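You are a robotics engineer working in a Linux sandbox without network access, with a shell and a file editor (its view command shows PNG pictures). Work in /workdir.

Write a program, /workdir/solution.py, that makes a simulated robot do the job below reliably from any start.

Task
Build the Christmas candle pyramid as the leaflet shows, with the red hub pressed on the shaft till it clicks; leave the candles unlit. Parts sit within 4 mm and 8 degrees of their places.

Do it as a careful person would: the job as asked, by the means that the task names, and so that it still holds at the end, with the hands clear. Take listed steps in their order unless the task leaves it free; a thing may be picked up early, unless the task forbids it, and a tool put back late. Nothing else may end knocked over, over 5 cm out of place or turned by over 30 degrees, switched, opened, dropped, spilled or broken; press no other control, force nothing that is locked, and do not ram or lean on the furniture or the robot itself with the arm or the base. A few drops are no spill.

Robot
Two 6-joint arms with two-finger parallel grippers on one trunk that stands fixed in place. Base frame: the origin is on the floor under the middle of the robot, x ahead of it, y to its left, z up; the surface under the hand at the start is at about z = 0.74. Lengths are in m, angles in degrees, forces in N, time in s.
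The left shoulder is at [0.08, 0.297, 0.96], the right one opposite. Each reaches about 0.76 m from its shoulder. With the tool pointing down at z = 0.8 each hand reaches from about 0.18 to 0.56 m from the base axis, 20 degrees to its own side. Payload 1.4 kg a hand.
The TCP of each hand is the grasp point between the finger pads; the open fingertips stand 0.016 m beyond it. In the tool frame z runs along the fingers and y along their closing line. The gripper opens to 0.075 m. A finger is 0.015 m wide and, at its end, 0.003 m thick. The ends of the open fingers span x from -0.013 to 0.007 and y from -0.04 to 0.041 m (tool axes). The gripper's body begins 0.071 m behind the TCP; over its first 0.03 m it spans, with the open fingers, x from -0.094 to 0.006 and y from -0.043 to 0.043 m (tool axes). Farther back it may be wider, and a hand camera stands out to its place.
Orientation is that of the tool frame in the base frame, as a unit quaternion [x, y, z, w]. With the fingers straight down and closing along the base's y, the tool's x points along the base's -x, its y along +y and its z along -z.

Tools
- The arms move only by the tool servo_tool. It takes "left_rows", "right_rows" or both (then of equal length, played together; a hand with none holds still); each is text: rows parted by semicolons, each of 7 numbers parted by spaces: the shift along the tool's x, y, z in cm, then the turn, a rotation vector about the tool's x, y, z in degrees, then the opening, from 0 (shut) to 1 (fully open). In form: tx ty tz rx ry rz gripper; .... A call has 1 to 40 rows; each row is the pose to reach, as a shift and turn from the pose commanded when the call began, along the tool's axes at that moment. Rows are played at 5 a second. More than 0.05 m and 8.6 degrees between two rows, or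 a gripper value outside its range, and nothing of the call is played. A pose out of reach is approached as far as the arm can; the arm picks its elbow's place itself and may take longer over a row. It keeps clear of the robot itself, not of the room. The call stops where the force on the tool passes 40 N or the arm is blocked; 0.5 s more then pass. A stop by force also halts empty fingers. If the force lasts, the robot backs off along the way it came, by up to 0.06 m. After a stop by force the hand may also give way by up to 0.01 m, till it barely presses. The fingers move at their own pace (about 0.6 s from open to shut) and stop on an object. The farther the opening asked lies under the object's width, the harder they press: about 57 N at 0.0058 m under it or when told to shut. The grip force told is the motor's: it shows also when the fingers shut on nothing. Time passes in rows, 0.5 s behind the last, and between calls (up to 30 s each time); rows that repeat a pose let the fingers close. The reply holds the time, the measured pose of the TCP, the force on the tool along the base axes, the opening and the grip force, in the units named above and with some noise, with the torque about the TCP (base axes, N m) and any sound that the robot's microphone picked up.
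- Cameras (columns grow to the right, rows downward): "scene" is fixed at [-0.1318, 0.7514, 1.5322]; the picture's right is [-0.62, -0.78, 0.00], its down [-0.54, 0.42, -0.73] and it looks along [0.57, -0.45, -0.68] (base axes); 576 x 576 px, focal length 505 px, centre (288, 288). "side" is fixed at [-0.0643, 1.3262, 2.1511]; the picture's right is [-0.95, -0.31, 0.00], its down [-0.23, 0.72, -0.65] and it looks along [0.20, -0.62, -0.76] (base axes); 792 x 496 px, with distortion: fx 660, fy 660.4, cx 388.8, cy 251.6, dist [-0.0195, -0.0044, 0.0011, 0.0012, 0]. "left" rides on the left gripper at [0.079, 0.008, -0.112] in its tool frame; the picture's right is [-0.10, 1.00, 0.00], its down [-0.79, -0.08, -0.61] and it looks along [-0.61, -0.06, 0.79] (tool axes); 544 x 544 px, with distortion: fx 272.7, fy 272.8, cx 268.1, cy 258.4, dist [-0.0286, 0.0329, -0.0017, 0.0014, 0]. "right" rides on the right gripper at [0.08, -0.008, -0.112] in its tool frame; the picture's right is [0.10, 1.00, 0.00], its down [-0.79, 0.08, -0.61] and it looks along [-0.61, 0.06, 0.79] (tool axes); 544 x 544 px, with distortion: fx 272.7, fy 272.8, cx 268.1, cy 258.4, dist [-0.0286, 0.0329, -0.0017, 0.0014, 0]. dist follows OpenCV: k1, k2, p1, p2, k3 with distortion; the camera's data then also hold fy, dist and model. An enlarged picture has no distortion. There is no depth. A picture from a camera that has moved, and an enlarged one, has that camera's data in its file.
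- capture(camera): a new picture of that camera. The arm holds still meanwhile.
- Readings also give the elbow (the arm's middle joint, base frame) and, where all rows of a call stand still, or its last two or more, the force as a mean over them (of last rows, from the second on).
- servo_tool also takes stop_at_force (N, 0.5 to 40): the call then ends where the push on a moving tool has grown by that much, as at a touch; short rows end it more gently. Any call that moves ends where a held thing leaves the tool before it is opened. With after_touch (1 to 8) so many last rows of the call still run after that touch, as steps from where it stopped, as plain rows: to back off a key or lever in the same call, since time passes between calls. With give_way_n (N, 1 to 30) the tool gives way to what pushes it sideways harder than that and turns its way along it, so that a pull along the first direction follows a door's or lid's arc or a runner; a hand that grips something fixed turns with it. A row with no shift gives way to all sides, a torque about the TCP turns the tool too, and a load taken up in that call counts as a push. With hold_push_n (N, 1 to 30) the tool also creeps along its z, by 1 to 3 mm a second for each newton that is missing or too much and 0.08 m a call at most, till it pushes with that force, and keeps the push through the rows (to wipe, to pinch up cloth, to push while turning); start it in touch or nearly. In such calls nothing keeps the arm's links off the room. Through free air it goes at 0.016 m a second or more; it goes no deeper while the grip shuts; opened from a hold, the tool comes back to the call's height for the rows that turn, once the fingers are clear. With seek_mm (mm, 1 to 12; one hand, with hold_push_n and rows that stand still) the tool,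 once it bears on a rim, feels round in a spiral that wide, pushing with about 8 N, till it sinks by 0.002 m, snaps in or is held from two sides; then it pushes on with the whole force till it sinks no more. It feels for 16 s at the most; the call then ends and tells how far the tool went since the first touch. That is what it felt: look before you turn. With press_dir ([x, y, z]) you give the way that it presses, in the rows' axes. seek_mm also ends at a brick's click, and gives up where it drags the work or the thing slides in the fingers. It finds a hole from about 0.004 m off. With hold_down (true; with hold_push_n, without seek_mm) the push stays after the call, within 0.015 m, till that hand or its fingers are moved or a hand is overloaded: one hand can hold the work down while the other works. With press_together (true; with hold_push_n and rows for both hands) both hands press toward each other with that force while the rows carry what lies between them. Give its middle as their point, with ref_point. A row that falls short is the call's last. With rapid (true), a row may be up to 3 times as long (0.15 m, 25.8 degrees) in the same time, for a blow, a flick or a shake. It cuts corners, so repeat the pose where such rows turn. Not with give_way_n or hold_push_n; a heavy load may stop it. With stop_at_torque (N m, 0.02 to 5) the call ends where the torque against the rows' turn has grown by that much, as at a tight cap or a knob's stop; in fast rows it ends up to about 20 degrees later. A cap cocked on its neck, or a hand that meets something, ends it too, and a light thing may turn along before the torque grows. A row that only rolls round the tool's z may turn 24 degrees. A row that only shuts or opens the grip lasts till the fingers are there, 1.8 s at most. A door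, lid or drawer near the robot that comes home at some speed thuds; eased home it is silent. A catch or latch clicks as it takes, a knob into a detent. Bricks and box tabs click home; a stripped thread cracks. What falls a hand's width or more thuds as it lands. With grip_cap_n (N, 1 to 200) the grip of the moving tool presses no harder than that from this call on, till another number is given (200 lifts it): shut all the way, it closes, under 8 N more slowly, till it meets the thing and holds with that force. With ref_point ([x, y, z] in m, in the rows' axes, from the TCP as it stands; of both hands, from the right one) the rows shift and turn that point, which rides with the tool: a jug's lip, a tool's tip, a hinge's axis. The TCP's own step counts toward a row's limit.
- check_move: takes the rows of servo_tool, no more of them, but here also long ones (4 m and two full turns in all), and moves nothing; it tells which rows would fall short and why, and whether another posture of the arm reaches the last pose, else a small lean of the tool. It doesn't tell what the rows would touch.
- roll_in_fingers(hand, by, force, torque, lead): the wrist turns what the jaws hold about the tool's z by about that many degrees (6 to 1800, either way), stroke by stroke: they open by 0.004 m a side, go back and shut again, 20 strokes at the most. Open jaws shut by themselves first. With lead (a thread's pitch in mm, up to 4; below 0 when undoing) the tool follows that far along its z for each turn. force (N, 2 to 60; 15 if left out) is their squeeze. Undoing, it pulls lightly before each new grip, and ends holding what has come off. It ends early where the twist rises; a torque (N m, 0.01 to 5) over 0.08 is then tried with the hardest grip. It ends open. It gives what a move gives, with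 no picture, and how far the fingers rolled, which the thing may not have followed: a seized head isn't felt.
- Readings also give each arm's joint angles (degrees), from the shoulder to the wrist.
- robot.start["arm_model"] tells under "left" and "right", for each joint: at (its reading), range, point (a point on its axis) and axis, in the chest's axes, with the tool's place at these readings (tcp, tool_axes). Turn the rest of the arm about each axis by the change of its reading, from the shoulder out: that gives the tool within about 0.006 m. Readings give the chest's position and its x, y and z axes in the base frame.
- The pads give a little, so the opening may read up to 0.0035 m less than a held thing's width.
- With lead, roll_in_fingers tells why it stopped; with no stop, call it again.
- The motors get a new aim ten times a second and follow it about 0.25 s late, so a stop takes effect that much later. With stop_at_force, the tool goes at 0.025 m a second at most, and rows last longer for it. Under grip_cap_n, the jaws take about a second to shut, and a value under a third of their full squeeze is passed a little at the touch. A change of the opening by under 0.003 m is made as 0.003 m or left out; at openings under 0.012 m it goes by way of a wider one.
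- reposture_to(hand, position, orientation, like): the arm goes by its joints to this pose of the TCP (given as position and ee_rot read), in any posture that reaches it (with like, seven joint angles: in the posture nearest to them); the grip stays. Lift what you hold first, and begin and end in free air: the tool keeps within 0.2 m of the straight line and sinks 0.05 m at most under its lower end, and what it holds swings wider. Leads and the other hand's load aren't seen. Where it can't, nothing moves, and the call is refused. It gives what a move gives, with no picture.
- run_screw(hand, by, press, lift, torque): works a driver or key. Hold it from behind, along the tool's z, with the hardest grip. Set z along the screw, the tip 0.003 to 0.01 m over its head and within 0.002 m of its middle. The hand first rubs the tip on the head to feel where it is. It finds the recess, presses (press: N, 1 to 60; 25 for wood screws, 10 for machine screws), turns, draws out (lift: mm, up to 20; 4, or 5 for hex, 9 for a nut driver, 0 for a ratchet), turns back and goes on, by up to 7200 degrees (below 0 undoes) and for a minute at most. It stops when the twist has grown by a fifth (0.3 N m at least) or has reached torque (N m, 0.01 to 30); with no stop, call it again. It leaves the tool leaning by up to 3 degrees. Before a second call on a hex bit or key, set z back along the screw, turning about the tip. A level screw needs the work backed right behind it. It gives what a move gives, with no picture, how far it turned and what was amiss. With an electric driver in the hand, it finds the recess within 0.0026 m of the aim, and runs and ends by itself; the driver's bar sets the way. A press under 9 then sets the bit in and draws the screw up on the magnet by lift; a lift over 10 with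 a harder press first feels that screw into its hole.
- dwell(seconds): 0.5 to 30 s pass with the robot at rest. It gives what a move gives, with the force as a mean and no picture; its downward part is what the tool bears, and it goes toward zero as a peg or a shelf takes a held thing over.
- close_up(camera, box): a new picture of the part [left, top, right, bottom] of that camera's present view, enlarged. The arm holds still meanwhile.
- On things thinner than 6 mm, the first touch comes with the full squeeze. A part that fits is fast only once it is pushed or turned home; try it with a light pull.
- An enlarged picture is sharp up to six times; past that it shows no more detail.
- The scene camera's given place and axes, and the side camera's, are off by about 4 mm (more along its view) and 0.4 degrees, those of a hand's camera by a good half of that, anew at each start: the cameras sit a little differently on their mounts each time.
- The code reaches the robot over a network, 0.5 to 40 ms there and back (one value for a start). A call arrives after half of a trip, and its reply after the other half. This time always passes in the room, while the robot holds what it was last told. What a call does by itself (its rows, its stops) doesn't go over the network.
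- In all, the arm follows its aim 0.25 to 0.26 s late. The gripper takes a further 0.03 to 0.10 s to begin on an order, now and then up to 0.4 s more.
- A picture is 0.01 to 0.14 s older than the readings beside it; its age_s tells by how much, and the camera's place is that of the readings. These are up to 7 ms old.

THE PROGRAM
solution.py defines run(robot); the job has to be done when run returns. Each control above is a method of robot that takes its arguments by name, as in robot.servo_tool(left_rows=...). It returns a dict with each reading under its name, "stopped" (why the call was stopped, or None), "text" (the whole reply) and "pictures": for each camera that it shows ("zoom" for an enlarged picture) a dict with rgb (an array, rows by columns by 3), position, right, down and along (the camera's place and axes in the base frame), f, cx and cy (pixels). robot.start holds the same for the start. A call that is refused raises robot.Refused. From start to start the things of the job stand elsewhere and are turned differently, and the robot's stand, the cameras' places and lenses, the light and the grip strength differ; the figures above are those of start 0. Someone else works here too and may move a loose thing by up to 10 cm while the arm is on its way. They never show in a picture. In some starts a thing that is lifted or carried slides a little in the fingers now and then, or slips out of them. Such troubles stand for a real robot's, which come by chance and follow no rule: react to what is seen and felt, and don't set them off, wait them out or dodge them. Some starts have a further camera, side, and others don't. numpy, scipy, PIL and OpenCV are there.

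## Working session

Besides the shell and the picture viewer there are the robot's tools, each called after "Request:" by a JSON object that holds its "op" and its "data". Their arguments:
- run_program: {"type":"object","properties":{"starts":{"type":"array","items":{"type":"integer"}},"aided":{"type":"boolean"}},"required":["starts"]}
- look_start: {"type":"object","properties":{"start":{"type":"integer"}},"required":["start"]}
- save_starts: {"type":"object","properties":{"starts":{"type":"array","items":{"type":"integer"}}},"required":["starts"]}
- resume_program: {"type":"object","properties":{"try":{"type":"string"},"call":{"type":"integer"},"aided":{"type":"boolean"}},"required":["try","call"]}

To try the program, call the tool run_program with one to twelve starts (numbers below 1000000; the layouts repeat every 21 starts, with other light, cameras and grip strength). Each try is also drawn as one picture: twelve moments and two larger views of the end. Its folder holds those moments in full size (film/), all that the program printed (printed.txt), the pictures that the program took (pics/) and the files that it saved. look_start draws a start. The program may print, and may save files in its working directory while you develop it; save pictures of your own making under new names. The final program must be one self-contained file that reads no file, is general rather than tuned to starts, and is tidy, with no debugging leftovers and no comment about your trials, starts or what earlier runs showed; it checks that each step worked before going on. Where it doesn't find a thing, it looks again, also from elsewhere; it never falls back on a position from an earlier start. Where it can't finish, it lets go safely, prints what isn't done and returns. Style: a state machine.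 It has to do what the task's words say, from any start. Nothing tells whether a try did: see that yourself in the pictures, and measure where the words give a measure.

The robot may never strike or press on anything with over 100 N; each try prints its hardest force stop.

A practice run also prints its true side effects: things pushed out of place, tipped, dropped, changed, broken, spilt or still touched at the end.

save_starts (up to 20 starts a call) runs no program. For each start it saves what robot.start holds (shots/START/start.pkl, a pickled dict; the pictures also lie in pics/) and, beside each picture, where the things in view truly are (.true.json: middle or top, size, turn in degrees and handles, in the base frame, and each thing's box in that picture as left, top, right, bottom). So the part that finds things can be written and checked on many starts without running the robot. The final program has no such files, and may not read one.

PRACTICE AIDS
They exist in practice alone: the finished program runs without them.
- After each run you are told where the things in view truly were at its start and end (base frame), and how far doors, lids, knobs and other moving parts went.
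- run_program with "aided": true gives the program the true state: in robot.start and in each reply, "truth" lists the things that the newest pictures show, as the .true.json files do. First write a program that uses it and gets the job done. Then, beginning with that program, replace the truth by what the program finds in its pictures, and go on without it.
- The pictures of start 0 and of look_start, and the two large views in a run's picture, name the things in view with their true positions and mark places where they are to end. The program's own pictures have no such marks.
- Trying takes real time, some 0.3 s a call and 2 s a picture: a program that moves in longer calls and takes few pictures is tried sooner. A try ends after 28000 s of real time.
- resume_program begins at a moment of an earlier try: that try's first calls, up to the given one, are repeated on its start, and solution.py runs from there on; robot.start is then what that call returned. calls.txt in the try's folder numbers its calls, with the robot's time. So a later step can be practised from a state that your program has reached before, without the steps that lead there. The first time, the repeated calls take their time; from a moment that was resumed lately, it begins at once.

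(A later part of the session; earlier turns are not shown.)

```bash
cd /workdir; sed -n 38,72p src/h_world.py; cat src/i_grips.py
```

```text
            for flip in (0, math.pi) if self.shape.flat else (0,):
                axes = rx(roll * DEG) @ tool_axes(0, tilt, flip)
                G = self.spins @ pose(vec(*spot) * MM - axes @ vec(-2.5 - 0.2 * (9 - depth), 0, depth) * MM, axes)
                points = apply(inv(G[:9:2]), self.shape.skin)
                if min(hand_distance(arm, points, (width + extra) * MM).min() for extra in (4, 12)) > 0.5 * MM:
                    grasps.append((G, np.full(len(G), width * MM), np.full(len(G), cost * MM)))
        self.grasps, self.widths, self.costs = (np.concatenate(column) for column in zip(*grasps or rim_grasps()))


def rim_grasps():
    """The base is held by its rim, a corner of one finger dipped into a candle's hole, the hand tilted clear of the cross."""
    for side, lean, tilt in itertools.product((1, -1), (18, 26, 34), (0, 9, 12)):
        axes = rx(-side * tilt * DEG) @ tool_axes(0, lean * DEG)
        G = pose(rotation=rz(np.arange(4) * math.pi / 2)) @ pose((vec(-1.8, side * 85, 13.8) - axes @ vec(6, -side * 13.4, 14.5)) * MM, axes)
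        yield G, np.full(4, 8 * MM), np.full(4, (abs(lean - 26) / 12 + tilt ** 2 / 60) * MM)


def make_kinds():
    def along(*holds):
        return [((0, 0, z), width, depth, 0, cost) for z, width, depth, cost in holds]

    stem = [((x, 0, 18.3), 10.3 + 3.5 * askew, depth, roll, 2.5 * askew + cost)
            for x, depth, cost in ((22, 7, 0), (36, 7, 1), (8, 11, 3), (20, 11, 1), (33, 11, 2), (46, 11, 2.5))
            for roll in range(0, 180, 15) for askew in [abs(math.sin(2 * roll * DEG)) ** 0.7]]
    return {kind.name: kind for kind in (
        Kind('base', base_shape(), 1, [0], 90, []),
        Kind('candle', candle_shape(), 4, [0, 0, 90], 10, along((56, 14, 6, 0), (38, 14, 8, 0.5), (22, 14, 6, 1))),
        Kind('pillar', pillar_shape(), 4, [0, 0, 90], 10, along((119, 16, 5, 0), (68, 15, 6, 0), (17, 16, 5, 1))),
        Kind('tree', tree_shape(), 2, [0, 103], 10, along((34, 24, 9, 0.5), (20, 30, 7, 0), (47, 18, 10, 1))),
        Kind('hub', hub_shape(), 1, [0, 0, 90, 140], 60, along((31, 16, 6, 0), (31, 16, 9, 0.5), (11, 57.8, 7, 3))),
        Kind('cross', cross_shape(), 1, [0, 0, 170], 90, along((18, 27.4, 9, 0), (20, 27.4, 9, 0.5), (21, 27.4, 10, 1))),
        Kind('turntable', turntable_shape(), 1, [0, 0, 12, 109], 10,
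             along((140, 8, 3, 0), (100, 8, 3, 0), (65, 8, 3, 0), (170, 5, 6, 3))),
        Kind('snowman', snowman_shape(), 1, [0, 94], 360, along((44, 22, 7, 0), (19, 28, 7, 1))),
        Kind('paddle', paddle_shape(), 6, np.arange(5, 360, 15), 360, stem))}


# ---------------------------------------------------------------------------------------------
# Choosing grips: which hand takes a part how, and whether it has to be handed over on the way.
# Scores are lengths, about the room that a grip leaves; 0 or less means that it won't do.
# ---------------------------------------------------------------------------------------------

BACK_OFF = 35 * MM
TAKE_GAP, LEAVE_GAP = 16 * MM, 9 * MM
GOOD = 4.5 * MM
MOST_PUSH = 30
SCORE = operator.attrgetter('score')
Grip = collections.namedtuple('Grip', 'arm G width opening score index')
Route = collections.namedtuple('Route', 'score thing grips posture turn')
NO_ROUTE = Route(0, None, [], None, 0)


def softened(scores):
    """Keeps poor scores in their order and above 0."""
    return 0.7 * MM * np.logaddexp(0, scores / (0.7 * MM))


def rate(space, T, openings, lift, watch=None, least=1.5 * MM):
    """Scores hand poses by reach and clearance, there, backed off and lifted. The camera should see watch."""
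    arm = space.arm
    q, room = arm.angles(np.array([T, T @ pose((0, 0, -BACK_OFF)), shifted(T, EZ * lift)]))
    room, lean = room.min(0), np.arccos(np.clip(-T[:, 2, 2], -1, 1))
    fine = room > 0.04
    if watch is not None:
        seen = apply(inv(T @ arm.camera.local), watch)
        fine &= (np.abs(seen[:, :2]) < 0.8 * seen[:, 2:]).all(1)
    clear = np.where(fine, 9 * MM, least)
    for opening, stage in itertools.product(np.unique(openings[fine]), q):
        i = np.flatnonzero((openings == opening) & (clear > least))
        clear[i] = np.minimum(clear[i], space.clearance(stage[i], opening))
    comfort = 4 * np.minimum(room / 0.25, 1) - 5 * np.maximum(lean - 45 * DEG, 0) - 2 * np.abs(q[0, :, 4]) ** 2
    return np.where(clear > least, softened(clear + comfort * MM), 0)


def both(a, b):
    return np.where(np.minimum(a, b) > 0, np.minimum(a, b) * 0.8 + (a + b) * 0.1, 0)


def less(scores, costs):
    return np.where(scores > 0, softened(scores - costs), 0)


def buried(world, thing):
    """Whether lifting the thing would lift another."""
    skins = [apply(other.T, other.shape.skin) for other in world.things if other is not thing and other not in thing.chain()]
    points = apply(inv(shifted(thing.T, np.outer((10, 18, 26), EZ) * MM)), np.vstack(skins))
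    return thing.shape.distance(points).min() < -0.5 * MM


def grip_of(arm, kind, scores, i, gap=TAKE_GAP):
    return Grip(arm, kind.grasps[i], kind.widths[i], kind.widths[i] + gap, scores[i], i)


def sample_grips(arm, kind, scores, count, rng, gap=TAKE_GAP):
    """Some varied grips, the better ones the likelier."""
    scores = less(scores, kind.costs)
    order = np.argsort(-(scores / (1.5 * MM) + rng.gumbel(size=len(scores))))
    return [grip_of(arm, kind, scores, i, gap) for i in order[scores[order] > 0][:count]]


class Meetings:
    """Finds postures in which one hand can take a thing from the other."""

    def __init__(self, world, thing):
        self.world, self.thing = world, thing
        self.spaces = {arm: world.space(arm, [thing], alone=True) for arm in world.arms}
        self.offers = {}
        for arm in world.arms:
            side = np.sign(arm.root[1])
            axes = tool_axes(*(grid.ravel() * DEG for grid in np.meshgrid(
                -side * np.arange(-30, 121, 30), np.arange(0, 101, 20), np.arange(-120, 121, 30))))
            nearest = max(0.34, inv(arm.stand)[0, 3] - 0.19)
            spots = vec(*itertools.product((nearest, nearest + 0.07), (-0.06, 0.06), (0.85, 0.92, 0.99)))
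            T = (arm.stand @ pose(spots[:, None], axes)).reshape(-1, 4, 4)
            q, room = arm.angles(T)
            self.offers[arm] = T[room > 0.15], q[room > 0.15], room[room > 0.15]

    def apart(self, a, b):
        """The gap between the hands, the second on its way in."""
        points = hand_points(a.arm, a.width + LEAVE_GAP, 'skin')
        ways = [inv(b.G @ pose((0, 0, -b_back))) @ a.G @ pose((0, 0, -a_back))
                for a_back, b_back in ((0, 0), (0.015, 0), (0, 0.015), (BACK_OFF, 0), (0, BACK_OFF))]
        return hand_distance(b.arm, apply(np.float32(ways), np.float32(points)), b.opening).min()

    def find(self, a, b):
        """The score and the posture of the giver, for the giver's grip a and the taker's b."""
        apart = self.apart(a, b)
        if apart < 5 * MM:
            return 0, None
        T, q, room = self.offers[a.arm]
        taker = T @ inv(a.G) @ b.G
        r, other_room = b.arm.angles(np.array([taker, taker @ pose((0, 0, -BACK_OFF))]))
        room = np.minimum(room, other_room.min(0))
        merit = np.minimum(room, 0.3) - 0.1 * (q[:, 4] ** 2 + r[0, :, 4] ** 2) - 0.5 * T[:, 2, 3] - 0.05 * (T[:, 2, 2] + taker[:, 2, 2])
        order = np.argsort(-merit)
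        order = order[room[order] > 0.1][:36]
        for i in np.array_split(order, 3) if len(order) else ():
            mine, theirs = a.arm.balls_at(q[i]), b.arm.balls_at(r[0, i])
            clear = np.min([
                self.spaces[a.arm].clearance(q[i], a.width + LEAVE_GAP, (self.thing.shape, inv(a.G))),
                self.spaces[b.arm].clearance(r[0, i], b.opening),
                self.spaces[b.arm].clearance(r[1, i], b.opening),
                (norm(mine[:, :, None] - theirs[:, None]) - LINK_RADII[:, None] - LINK_RADII).min((1, 2), initial=1) - 25 * MM], 0)
            if (clear > 13 * MM).any():
                best = i[np.argmax(clear > 13 * MM)]
                return min(apart - 2 * MM, 9 * MM) + 4 * MM * min(room[best] / 0.25, 1), q[best]
        return 0, None


class Router:
    """Finds the grips that bring one of some like things into one of some seats.
    The seats come round to the hand if the pivot, which carries them, is first turned.
    In a tight place the fingers open less, and may graze what lies beside the thing."""

    def __init__(self, world, things, seats, pivot, tight=False):
        self.gap, self.least = (LEAVE_GAP, -1.5 * MM) if tight else (TAKE_GAP, 1.5 * MM)
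        self.world, self.things, self.seats, self.pivot = world, things, seats, pivot
        self.kind, self.holder = things[0].kind, world.holder(things[0])
        self.taking, self.leaving = functools.cache(self.taking), functools.cache(self.leaving)

    def taking(self, arm, thing):
        """A score for each of the kind's grasps, to pick the thing up."""
        kind, space = self.kind, self.world.space(arm, [thing], alone=True)
        return rate(space, thing.T @ kind.grasps, kind.widths + self.gap, 25 * MM, least=self.least)

    def placing(self, arm, G, widths, turn):
        """Scores for grasps at each of the seats."""
        before = self.pivot.local
        self.pivot.local = before @ pose(rotation=rz(turn))
        space = self.world.space(arm, self.things if len(self.things) == 1 else [], alone=True)
        scores = np.array([rate(space, seat.T @ G, widths + LEAVE_GAP, seat.depth + seat.rise, seat.T[:3, 3]) for seat in self.seats])
        self.pivot.local = before
        return less(scores, (1.5 + abs(turn)) * MM if turn else 0)

    def leaving(self, arm, turn):
        """A score for each of the kind's grasps, to put the thing into the best of the seats."""
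        kind = self.kind
        alike = self.placing(arm, kind.grasps, kind.widths, turn).max(0).reshape(-1, len(kind.likes), len(kind.spins) // len(kind.likes))
        return np.broadcast_to(alike.max(1, keepdims=True), alike.shape).ravel()

    def seating(self, turn):
        """For the thing in the hand: the best score, its seat and the hand's pose there."""
        G = self.kind.likes @ inv(self.holder.held.local)
        scores = self.placing(self.holder, G, np.full(len(G), self.holder.width), turn)
        k, i = np.unravel_index((scores * self.world.rng.uniform(0.97, 1, scores.shape)).argmax(), scores.shape)
        return scores[k, i], self.seats[k], self.seats[k].T @ G[i]

    def direct(self, turns):
        """The best route in one hand."""
        if self.holder:
            return max((Route(self.seating(turn)[0], self.holder.held, [], None, turn) for turn in turns), key=SCORE)
        best = NO_ROUTE
        for arm, thing, turn in itertools.product(self.world.arms, self.things, turns):
            if self.taking(arm, thing).any():
                scores = less(both(self.taking(arm, thing), self.leaving(arm, turn)), self.kind.costs)
                i = (scores * self.world.rng.uniform(0.95 if not thing.failures else 0.6, 1, len(scores))).argmax()
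                best = max(best, Route(scores[i], thing, [grip_of(arm, self.kind, scores, i, self.gap)], None, turn), key=SCORE)
        return best

    def passing(self, passes, turns):
        """The best route with so many passes from hand to hand. Its posture is the giver's at the first."""
        world, kind, holder, best = self.world, self.kind, self.holder, NO_ROUTE
        for thing, first in itertools.product(self.things, [holder] if holder else world.arms):
            if best.score > GOOD or not (holder or self.taking(first, thing).any()):
                continue
            meetings, last = Meetings(world, thing), world.other(first) if passes % 2 else first
            ends = np.array([self.leaving(last, turn) for turn in turns])
            givers = ([Grip(first, inv(thing.local), first.width, None, 13 * MM, None)] if holder else
                      sample_grips(first, kind, self.taking(first, thing), 12, world.rng, self.gap))
            takers = sample_grips(last, kind, ends.max(0), 150 if holder and passes == 1 else 16, world.rng)
            middles = sample_grips(world.other(first), kind, np.full(len(kind.grasps), 13 * MM), 150, world.rng)
            known = {}
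            for chain in sorted(itertools.product(givers, *[middles] * (passes - 1), takers), key=lambda chain: -min(map(SCORE, chain))):
                score = min(map(SCORE, chain))
                if best.score and score <= best.score + 0.7 * MM:
                    break
                for a, b in zip(chain, chain[1:]):
                    if score > best.score:
                        if (id(a), id(b)) not in known:
                            known[id(a), id(b)] = meetings.find(a, b)
                        score = min(score, known[id(a), id(b)][0])
                if score > best.score:
                    best = Route(score, thing, chain, known[id(chain[0]), id(chain[1])][1], turns[ends[:, chain[-1].index].argmax()])
        return best

    def best(self, turns, good):
        """The simplest route that is good enough, or else the best."""
        best = NO_ROUTE
        for passes, some in itertools.product((0, 1, 2), ([0.0], turns)):
            if len(some) and best.score < max(good - passes * MM, 1e-6):
                best = max(best, self.passing(passes, some) if passes else self.direct(some), key=SCORE)
        return best


def steering(carrier, turn, shift):
    """The motion that turns a carrier about its upright axis and shifts it."""
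    return shifted(turned(pose(), rz(turn), carrier.T[:3, 3]), shift)


def stroke(world, handles, carrier, turn, shift):
    """The handle and the grip on it that take a free hand farthest through such a motion, and the share that they do."""
    best = (0, 0, None, None)
    count = math.ceil(max(abs(turn) / SPIN, norm(shift) / (10 * MM)))
    for handle, arm in itertools.product(handles, [arm for arm in world.arms if not arm.held]):
        if best[:2] > (1, GOOD):
            break
        kind = handle.kind
        T, costs = handle.T @ kind.grasps, 2 * kind.costs
        scores = rate(world.space(arm, [handle], alone=True), T, kind.widths + TAKE_GAP, 0)
        space = world.space(arm, world.riders(carrier), alone=True)
        for k in range(1, count + 1):
            i = np.flatnonzero(scores > 3 * MM)
            if len(i):
                moved = steering(carrier, turn * k / count, shift * k / count) @ T[i]
                scores[i] = np.minimum(scores[i], rate(space, moved, kind.widths[i] + LEAVE_GAP, 0))
                j = np.argmax(np.where(scores > 3 * MM, scores * world.rng.uniform(0.9, 1, len(scores)) - costs, -1))
                if scores[j] > 3 * MM and (k / count, scores[j] - costs[j]) > best[:2]:
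                    best = k / count, scores[j] - costs[j], handle, grip_of(arm, kind, scores, j)
    return best[2], best[3], best[0]


def pressing_grip(world, thing):
    """The grip on a thing's best hold in which a push down bends the soft wrist least."""
    kind, best = thing.kind, (0, None)
    for arm in world.arms:
        T = thing.T @ kind.grasps
        scores = rate(world.space(arm, [thing], alone=True), T, kind.widths + TAKE_GAP, 0)
        for i in np.flatnonzero((scores > 0) & (kind.widths == kind.widths[0])):
            q = arm.angles(T[i])[0]
            lead = arm.lead(q, -EZ * MOST_PUSH)
            if arm.angles(arm.pose_at(q + lead))[1] > 0:
                merit = softened(scores[i]) ** 0.3 / (norm(lead[3:]) + 4 * DEG)
                best = max(best, (merit, grip_of(arm, kind, scores, i)), key=operator.itemgetter(0))
    return best[1]


def resting_pose(world, arm):
    """A pose of the hand in which the held thing lies as low as it can, just above a free spot of the tray,
    and would roll along the table rather than off it."""
    thing, space = arm.held, world.space(arm, alone=True)
    axes = tool_axes(*(grid.ravel() * DEG for grid in np.meshgrid(np.arange(-90, 91, 30), np.arange(-15, 76, 10), np.arange(-90, 91, 45))))
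    turns = pose(rotation=axes) @ thing.local
    lowest, middle = apply(turns, thing.shape.corners)[..., 2].min(1), apply(turns, thing.shape.centre)
    spots = vec(*itertools.product(np.arange(-160, 41, 25), np.arange(-320, 321, 32), [2])) * MM
    openness = np.minimum(norm(spots[:, None, :2] - thinned(space.cloud, 10 * MM)[:, :2]).min(1) - thing.shape.radius, 40 * MM)
    spots, openness = (column[np.argsort(-openness)[:60]] for column in (spots, openness))
    T = pose(spots[:, None] - with_z(middle[:, :2], 0) - np.outer(lowest, EZ), axes).reshape(-1, 4, 4)
    q, room = arm.angles(np.array([T, shifted(T, EZ * 20 * MM), T @ pose((0, 0, -BACK_OFF))]))
    rolling = 12 * MM * np.abs(turns[:, 1, 2]) + 0.1 * np.abs(spots[:, :1] + 60 * MM)
    cost = (middle[:, 2] - lowest - 0.3 * openness[:, None] + rolling).ravel() + 5 * MM * T[:, 2, 2] + 2 * MM / np.maximum(room.min(0), 1e-3)
    order = np.argsort(cost)
    for some in np.array_split(order[room.min(0)[order] > 0.05][:3000], 100):
        some = some[space.clearance(q[0, some], arm.width + LEAVE_GAP) > 2 * MM]
        some = some[space.clearance(q[1, some], arm.width, arm.load()) > 12 * MM]
        if len(some):
            return T[some[0]]
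    raise NoWay('no free spot on the tray')
```

```bash
cd /workdir; cat src/j_hands.py
```

```text
# ---------------------------------------------------------------------------------------------
# Handling: each step is aimed and checked through the hands' cameras.
# ---------------------------------------------------------------------------------------------

HOVER = 5 * MM


class Lost(Exception):
    """A thing is not where it was believed to be."""

    def __init__(self, thing):
        super().__init__('the %s is not where it was' % thing.kind.name)
        self.thing = thing


def resting(scale):
    """How a thing may slide and turn on what it lies on."""
    return spread(vec(1, 1, 0.2) * scale, vec(0.15, 0.15, 1) * scale)


def in_hand(thing, scale):
    """How a thing may shift and swing between the pads, in the tool's axes."""
    lever = np.eye(6)
    lever[:3, 3:] = np.cross(thing.local[:3, 3], np.eye(3))
    return lever @ spread(vec(2, 0.5, 2) * scale, vec(1.5, 4, 1.5) * scale) @ lever.T


def play(thing, scale):
    """How a thing may have moved, and each of the parts that carry it."""
    noises = {}
    for part in thing.chain():
        if isinstance(part, Thing):
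            if part.parent is None:
                noises[part] = resting(scale) if part.kind.holds else spread(vec(1, 1, 0) * scale, vec(0, 0, 0.6) * scale)
            elif isinstance(part.parent, Thing):
                noises[part] = spread(vec(0.3, 0.3, 0.15) * scale, vec(0.6, 0.6, 2) * scale)
            else:
                noises[part] = in_hand(part, scale / 2)
    return noises


def stirred(T, radius, count):
    """Poses on a level spiral out from T, and T again."""
    return [shifted(T, polar(radius * math.sqrt(k / count), k * 1.1)) for k in range(count + 1)] + [T]


class Hands:
    def __init__(self, world):
        self.world = world

    def sight(self, eyes, things, scale, reaches, spot=None, wide=2, least=0.42):
        """Measures things, and what carries them, in enlarged pictures of a spot from each of the eyes and whole
        ones from so many of them. Where they fit badly, it searches wider. Raises Lost for one that isn't there."""
        spot = spot or (things[0].middle, things[0].shape.radius * 1.15 + 5 * MM)
        views = [arm.snap() for arm in eyes[:wide]] + [arm.snap(*spot) for arm in eyes]

        def attempt(scale, reaches):
            fit = self.world.match(eyes, views, {part: noise for thing in things for part, noise in play(thing, scale).items()}, reaches)
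            shares = [share * (count >= 20) if count >= 40 or thing is things[0] else 1
                      for thing in things for share, count in [fit.support(thing)]]
            return min(shares), things[np.argmin(shares)], fit

        share, weakest, fit = attempt(scale, reaches)
        if share < 0.62:
            wider = attempt(7, (20, 12, 6, *reaches[-2:]))
            if wider[0] > max(share + 0.12, 0.55):
                share, weakest, fit = wider
        if share < least:
            raise Lost(weakest)
        self.world.accept(fit)
        return views

    def face(self, thing, views):
        """Finds out which way the snowman faces, or which side of a paddle is up."""
        solids = [solid for solid in self.world.solids() if solid is not thing]
        if thing.kind.name == 'snowman':
            thing.facing = respin(thing, thing.facing + spin_scores(thing.T, thing.shape.spots, views, solids + [thing]))
            log('   facing', '%.1f' % thing.facing.max(), '%.1f' % thing.facing[12:-12].max(), 'yaw %.0f' % (yaw_of(thing.T) / DEG))
        elif thing.shape.flat:
            own, twin = twins(Frame(thing.T, None, thing.shape))
            merits = [refine(frame, views, solids, 1, (4, 2, 1.2))[1] for frame in (own, twin)]
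            log('   twin', np.array(merits))
            if merits[1] > merits[0] + 1:
                thing.local = thing.local @ inv(thing.T) @ twin.T

    def study(self, thing):
        """Looks at the snowman from one side after another till it is clear which way it faces."""
        for k in range(4):
            if thing.facing[0] - max(thing.facing[12:-12].max(), 0) > 4:
                break
            toward = -thing.T[:3, 0] - 0.5 * EZ + self.world.rng.normal(0, 0.2 * k, 3)
            arm = self.world.go_to_see(thing.middle, 0.2, toward)
            self.face(thing, self.sight([arm], [thing], 1, (8, 4, 2, 1.2)))

    def close_on(self, thing, grip):
        """Goes to just behind the grip's pose, aims, goes in and shuts the fingers.
        Where there is little room, or a finger lands on something, it aims again from close by."""
        arm, near = grip.arm, 12 * MM
        self.world.travel(arm, arm.angles(thing.T @ grip.G @ pose((0, 0, -BACK_OFF)))[0], grip.opening)
        self.sight([arm], [thing], 2, (9, 5, 2.5, 1.2))
        arm.glide(thing.T @ grip.G @ pose((0, 0, -near)), 10 * MM)
        back, patience = near * (not thing.kind.holds or grip.opening < grip.width + TAKE_GAP - MM), 0
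        for _ in range(10):
            goal = grip.G @ pose((0, 0, -back))
            arm.hover(thing.T @ goal)
            self.sight([arm], [thing], 0.5, (4, 2, 1.2))
            miss = gap(arm.hand.T, thing.T @ goal)[:3] @ arm.hand.T[:3, :3]
            log('   grasp', 'near' if back else 'miss', miss * 1000, arm.force)
            aimed, patience = (np.abs(miss) < vec(2.2, 1.5, 2.2) * MM * (1 + patience / 5)).all(), patience + 1
            if aimed and not back:
                break
            if aimed or miss[2] > 4 * MM and not back:
                back, arm.droop = near - back, arm.droop * aimed
        arm.set_grip(0)
        log('   width', arm.width * 1000, grip.width * 1000)
        if not -5 * MM < arm.width - grip.width < 6 * MM:
            arm.set_grip(grip.opening)
            raise Lost(thing)

    def hold(self, arm, thing):
        thing.attach(arm.hand, spread(0.5, 0.5))
        arm.held, thing.seat, thing.facing = thing, None, thing.facing * 0.6

    def open(self, arm):
        arm.held = None
        arm.set_grip(arm.width + LEAVE_GAP + 2 * MM)

    def back_off(self, arm):
        arm.glide(arm.hand.T @ pose((0, 0, -BACK_OFF)), 8 * MM)

    def lift(self, arm):
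        """Raises the hand till what it holds is clear of all else."""
        T = shifted(arm.hand.T, np.outer((25, 35, 45, 55, 65), EZ) * MM)
        q, room = arm.angles(T)
        arm.glide(T[np.argmax((room > 0) & (self.world.space(arm).clearance(q, arm.width, arm.load()) > 2 * MM))], 6 * MM)

    def glance(self, arm):
        """Measures the held thing with the hand's own camera, if the fingers leave enough of it in sight."""
        if arm.width < 2 * MM:
            raise Lost(arm.held)
        try:
            self.face(arm.held, self.sight([arm], [arm.held], 2, (7, 4, 2, 1.2), least=0.6))
        except Lost:
            arm.held.covariance = arm.held.covariance + in_hand(arm.held, 1)

    def take(self, thing, grip):
        arm = grip.arm
        self.world.park(self.world.other(arm))
        self.close_on(thing, grip)
        self.hold(arm, thing)
        self.lift(arm)
        self.glance(arm)

    def hand_over(self, thing, grip, posture):
        world, taker = self.world, grip.arm
        giver = world.other(taker)
        world.park(taker)
        world.travel(giver, posture)
        self.glance(giver)
        self.close_on(thing, grip)
        self.hold(taker, thing)
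        self.open(giver)
        self.back_off(giver)
        self.glance(taker)
        world.park(giver)

    def measure(self, eyes, seat, scale, reaches, strain=0.0, wide=1):
        """How far the held thing is off a seat's axis and above its floor."""
        arm, thing = eyes[0], eyes[0].held
        spot = (seat.T[:3, 3] + EZ * seat.depth + thing.middle) / 2, max(50 * MM, 0.85 * thing.shape.radius)
        arm.strain = strain
        try:
            views = self.sight(eyes, [thing, seat.carrier], scale, reaches, spot, wide)
        finally:
            arm.strain = 0.0
        if wide > 1:
            self.face(thing, views)
        miss = seat.miss(thing)
        log('   at', (miss[:3] + EZ * seat.depth) * 1000, miss[3:] / DEG, 'short', arm.shortfall() * 1000, arm.force)
        return norm(miss[:2]), -miss[2]

    def insert(self, eyes, seat):
        """Lines the held thing up over a seat, feels for the hole and lowers the thing into it."""
        arm, thing = eyes[0], eyes[0].held

        def over(height):
            return shifted(seat.goal(thing), EZ * height) @ inv(thing.local)

        for attempt in range(8):
            for _ in range(3):
                arm.hover(over(seat.depth + HOVER))
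                if self.measure(eyes, seat, 0.5, (4, 2, 1))[0] < 2.2 * MM:
                    break
            arm.creep([over(seat.depth + MM)] + stirred(over(seat.depth - 3.5 * MM), min(1.5 + attempt / 2, 3) * MM, 6 + 2 * attempt))
            aside, height = self.measure(eyes, seat, 0.6, (4, 2, 1), 0.3)
            stalls = 0
            while height > seat.slack and stalls < 3:
                if height > seat.depth - 1.5 * MM and (aside > 1.1 * MM or stalls):
                    break
                before, push = height, 2 * stalls + 1.5 * (seat.slack < 2 * MM)
                arm.creep(stirred(over(max(height - (4 if stalls else 9) * MM, 0)), MM, 5), push)
                aside, height = self.measure(eyes, seat, 0.7, (5, 2.5, 1.2), push / 6)
                stalls += height > before - 1.5 * MM
            if height <= seat.slack:
                return
            arm.creep([shifted(arm.hand.T, EZ * (seat.depth + 2 * HOVER - height))])
        raise Blocked('it does not go in')

    def put(self, arm, seats, T):
        """Brings the held thing through some guides into the last of the seats, where the hand's pose will be T."""
        world, thing, seat = self.world, arm.held, seats[-1]
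        world.park(world.other(arm))
        mouth = seats[0].T[:3, 3] + EZ * seats[0].depth
        world.travel(arm, arm.angles(shifted(T, mouth + EZ * 15 * MM - seat.T[:3, 3]))[0])
        eyes = world.watch(arm, mouth + np.vstack([with_z(ring(12 * MM, 4), z * MM) for z in (2, 20)]), [thing])
        log('   eyes', len(eyes), [unit(mouth - eye.camera.T[:3, 3]) for eye in eyes], norm(mouth - eyes[-1].camera.T[:3, 3]))
        self.measure(eyes, seats[0], 2, (8, 4, 2, 1.2), wide=2)
        if norm(seats[0].miss(thing)[3:]) > 20 * DEG:
            return
        for stage in seats:
            self.insert(eyes, stage)
        arm.creep([arm.hand.T])
        thing.attach(seat.carrier, spread(0.8, 1.5))
        thing.seat, thing.facing = seat, thing.facing * 0.3
        self.open(arm)
        self.back_off(arm)
        self.face(thing, self.sight(eyes, [thing, seat.carrier], 1.5, (5, 2.5, 1.2)))
        log('   final', seat.miss(thing) / vec(MM, MM, MM, DEG, DEG, DEG), 'at', thing.local[:3, 3] * 1000)

    def press(self, thing, grip):
        """Presses a thing straight down, harder and harder, till it clicks."""
        arm = grip.arm
        self.world.park(self.world.other(arm))
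        self.close_on(thing, grip)
        T, clicks = arm.hand.T, arm.clicks
        T = shifted(T, EZ * min(thing.seat.miss(thing)[2], 0))
        log('   press', arm.side, 'lead', arm.lead(arm.q, -EZ * 25) / DEG, 'miss', thing.seat.miss(thing)[:3] * 1000)
        for push in np.linspace(0, MOST_PUSH, 11)[1:]:
            clicked = arm.clicks > clicks
            arm.creep([T, T], push)
            log('   push', push, 'defl', (arm.aim() - arm.reading) / DEG, 'force', arm.force, 'short', arm.shortfall() * 1000)
            if clicked or arm.clicks > clicks and arm.force[2] > 28:
                break
        arm.creep([T])
        self.open(arm)
        self.back_off(arm)
        self.sight([arm], [thing], 2, (7, 4, 2, 1.2))
        log('   pressed', thing.seat.miss(thing) / vec(MM, MM, MM, DEG, DEG, DEG), 'at', thing.local[:3, 3] * 1000, 'base', thing.chain()[-1].T[:3, 3] * 1000)

    def steer(self, handle, carrier, grip, turn, shift):
        """Turns and shifts a carrier by a handle: itself or a part that sits on it."""
        arm = grip.arm
        self.world.park(self.world.other(arm))
        self.close_on(handle, grip)
        start, parent = arm.hand.T, carrier.parent
        shares = np.linspace(0, 1, 2 + int(max(abs(turn) / (5 * DEG), norm(shift) / (5 * MM))))[1:]
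        goals, lead = np.array([steering(carrier, turn * share, shift * share) @ start for share in shares]), np.zeros(3)
        try:
            arm.follow(arm.angles(goals)[0], 8 * MM)
            for _ in range(3):
                lag = (goals[-1] - arm.hand.T)[:3, 3] * (1, 1, 0)
                log('   lag', lag * 1000, arm.force)
                if norm(lag) > 5 * MM and norm(lead + lag) < 40 * MM and arm.angles(shifted(goals[-1], lead + lag))[1] > 0:
                    lead = lead + lag
                    arm.glide(shifted(goals[-1], lead), 6 * MM)
            if lead.any():
                arm.creep([arm.hand.T])
        finally:
            motion = arm.hand.T @ inv(start)
            drift = (apply(motion, carrier.T[:3, 3]) - carrier.T[:3, 3]) * (1, 1, 0)
            T = steering(carrier, yaw_of(motion), drift * (parent is None)) @ carrier.T
            carrier.local = T if parent is None else inv(parent.T) @ T
        log('   steered', yaw_of(motion) / DEG, drift * 1000, arm.force)
        self.open(arm)
        self.back_off(arm)
        self.sight([arm], [handle], 3, (12, 7, 3.5, 1.5))

    # ----- after a trouble

    def get_free(self, trouble=None):
        """Finds out what the hands still hold. An empty one opens and backs off; then a full one rises."""
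        world, stopped = self.world, isinstance(trouble, Stopped)
        reply = world.arms[0].robot.dwell(seconds=1)
        for arm in world.arms:
            arm.take_in(reply)
            arm.droop, arm.command = np.zeros(3), arm.read_pose(reply) if stopped else arm.command
            if arm.held and (arm.width < 2 * MM or '(%s hand): the held thing left' % arm.side in str(trouble)):
                arm.held.lose()
                arm.held = None
        for arm in sorted(world.arms, key=lambda arm: bool(arm.held)):
            if not arm.held and not arm.grip:
                self.open(arm)
            with contextlib.suppress(NoWay):
                if world.space(arm).clearance(arm.q, arm.width, arm.load()) < 6 * MM:
                    self.lift(arm) if arm.held else self.back_off(arm)
            if stopped:
                arm.settle()

    def regain(self, arm):
        """Finds the held thing, however it has slid between the pads. Returns whether it did."""
        world, thing, pads = self.world, arm.held, arm.hand.T[:3, 3]
        eyes = world.watch(arm, pads + with_z(ring(25 * MM, 4), -20 * MM), [thing])
        views = world.look(eyes, pads - EZ * 0.4 * thing.shape.radius, 1.6 * thing.shape.radius, (9, 5, 2.5))[0]
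        frames = [Frame(T, None, thing.shape) for T in slid_poses(thing, views, world.rng)]
        frame, share = best_fit(frames, views, [solid for solid in world.solids() if solid is not thing], 3, (9, 5, 2.5))
        log('   regain', '%.2f' % share, gap(thing.T, frame.T) / vec(MM, MM, MM, DEG, DEG, DEG))
        if share < 0.5:
            return False
        thing.local, thing.covariance, thing.facing = inv(arm.hand.T) @ frame.T, spread(1.5, 2), thing.facing * 0.3
        return True

    def lay_down(self, arm):
        world, thing = self.world, arm.held
        world.park(world.other(arm))
        T = resting_pose(world, arm)
        world.travel(arm, arm.angles(shifted(T, EZ * 20 * MM))[0])
        arm.glide(T, 4 * MM)
        thing.unseat()
        self.open(arm)
        self.back_off(arm)
```

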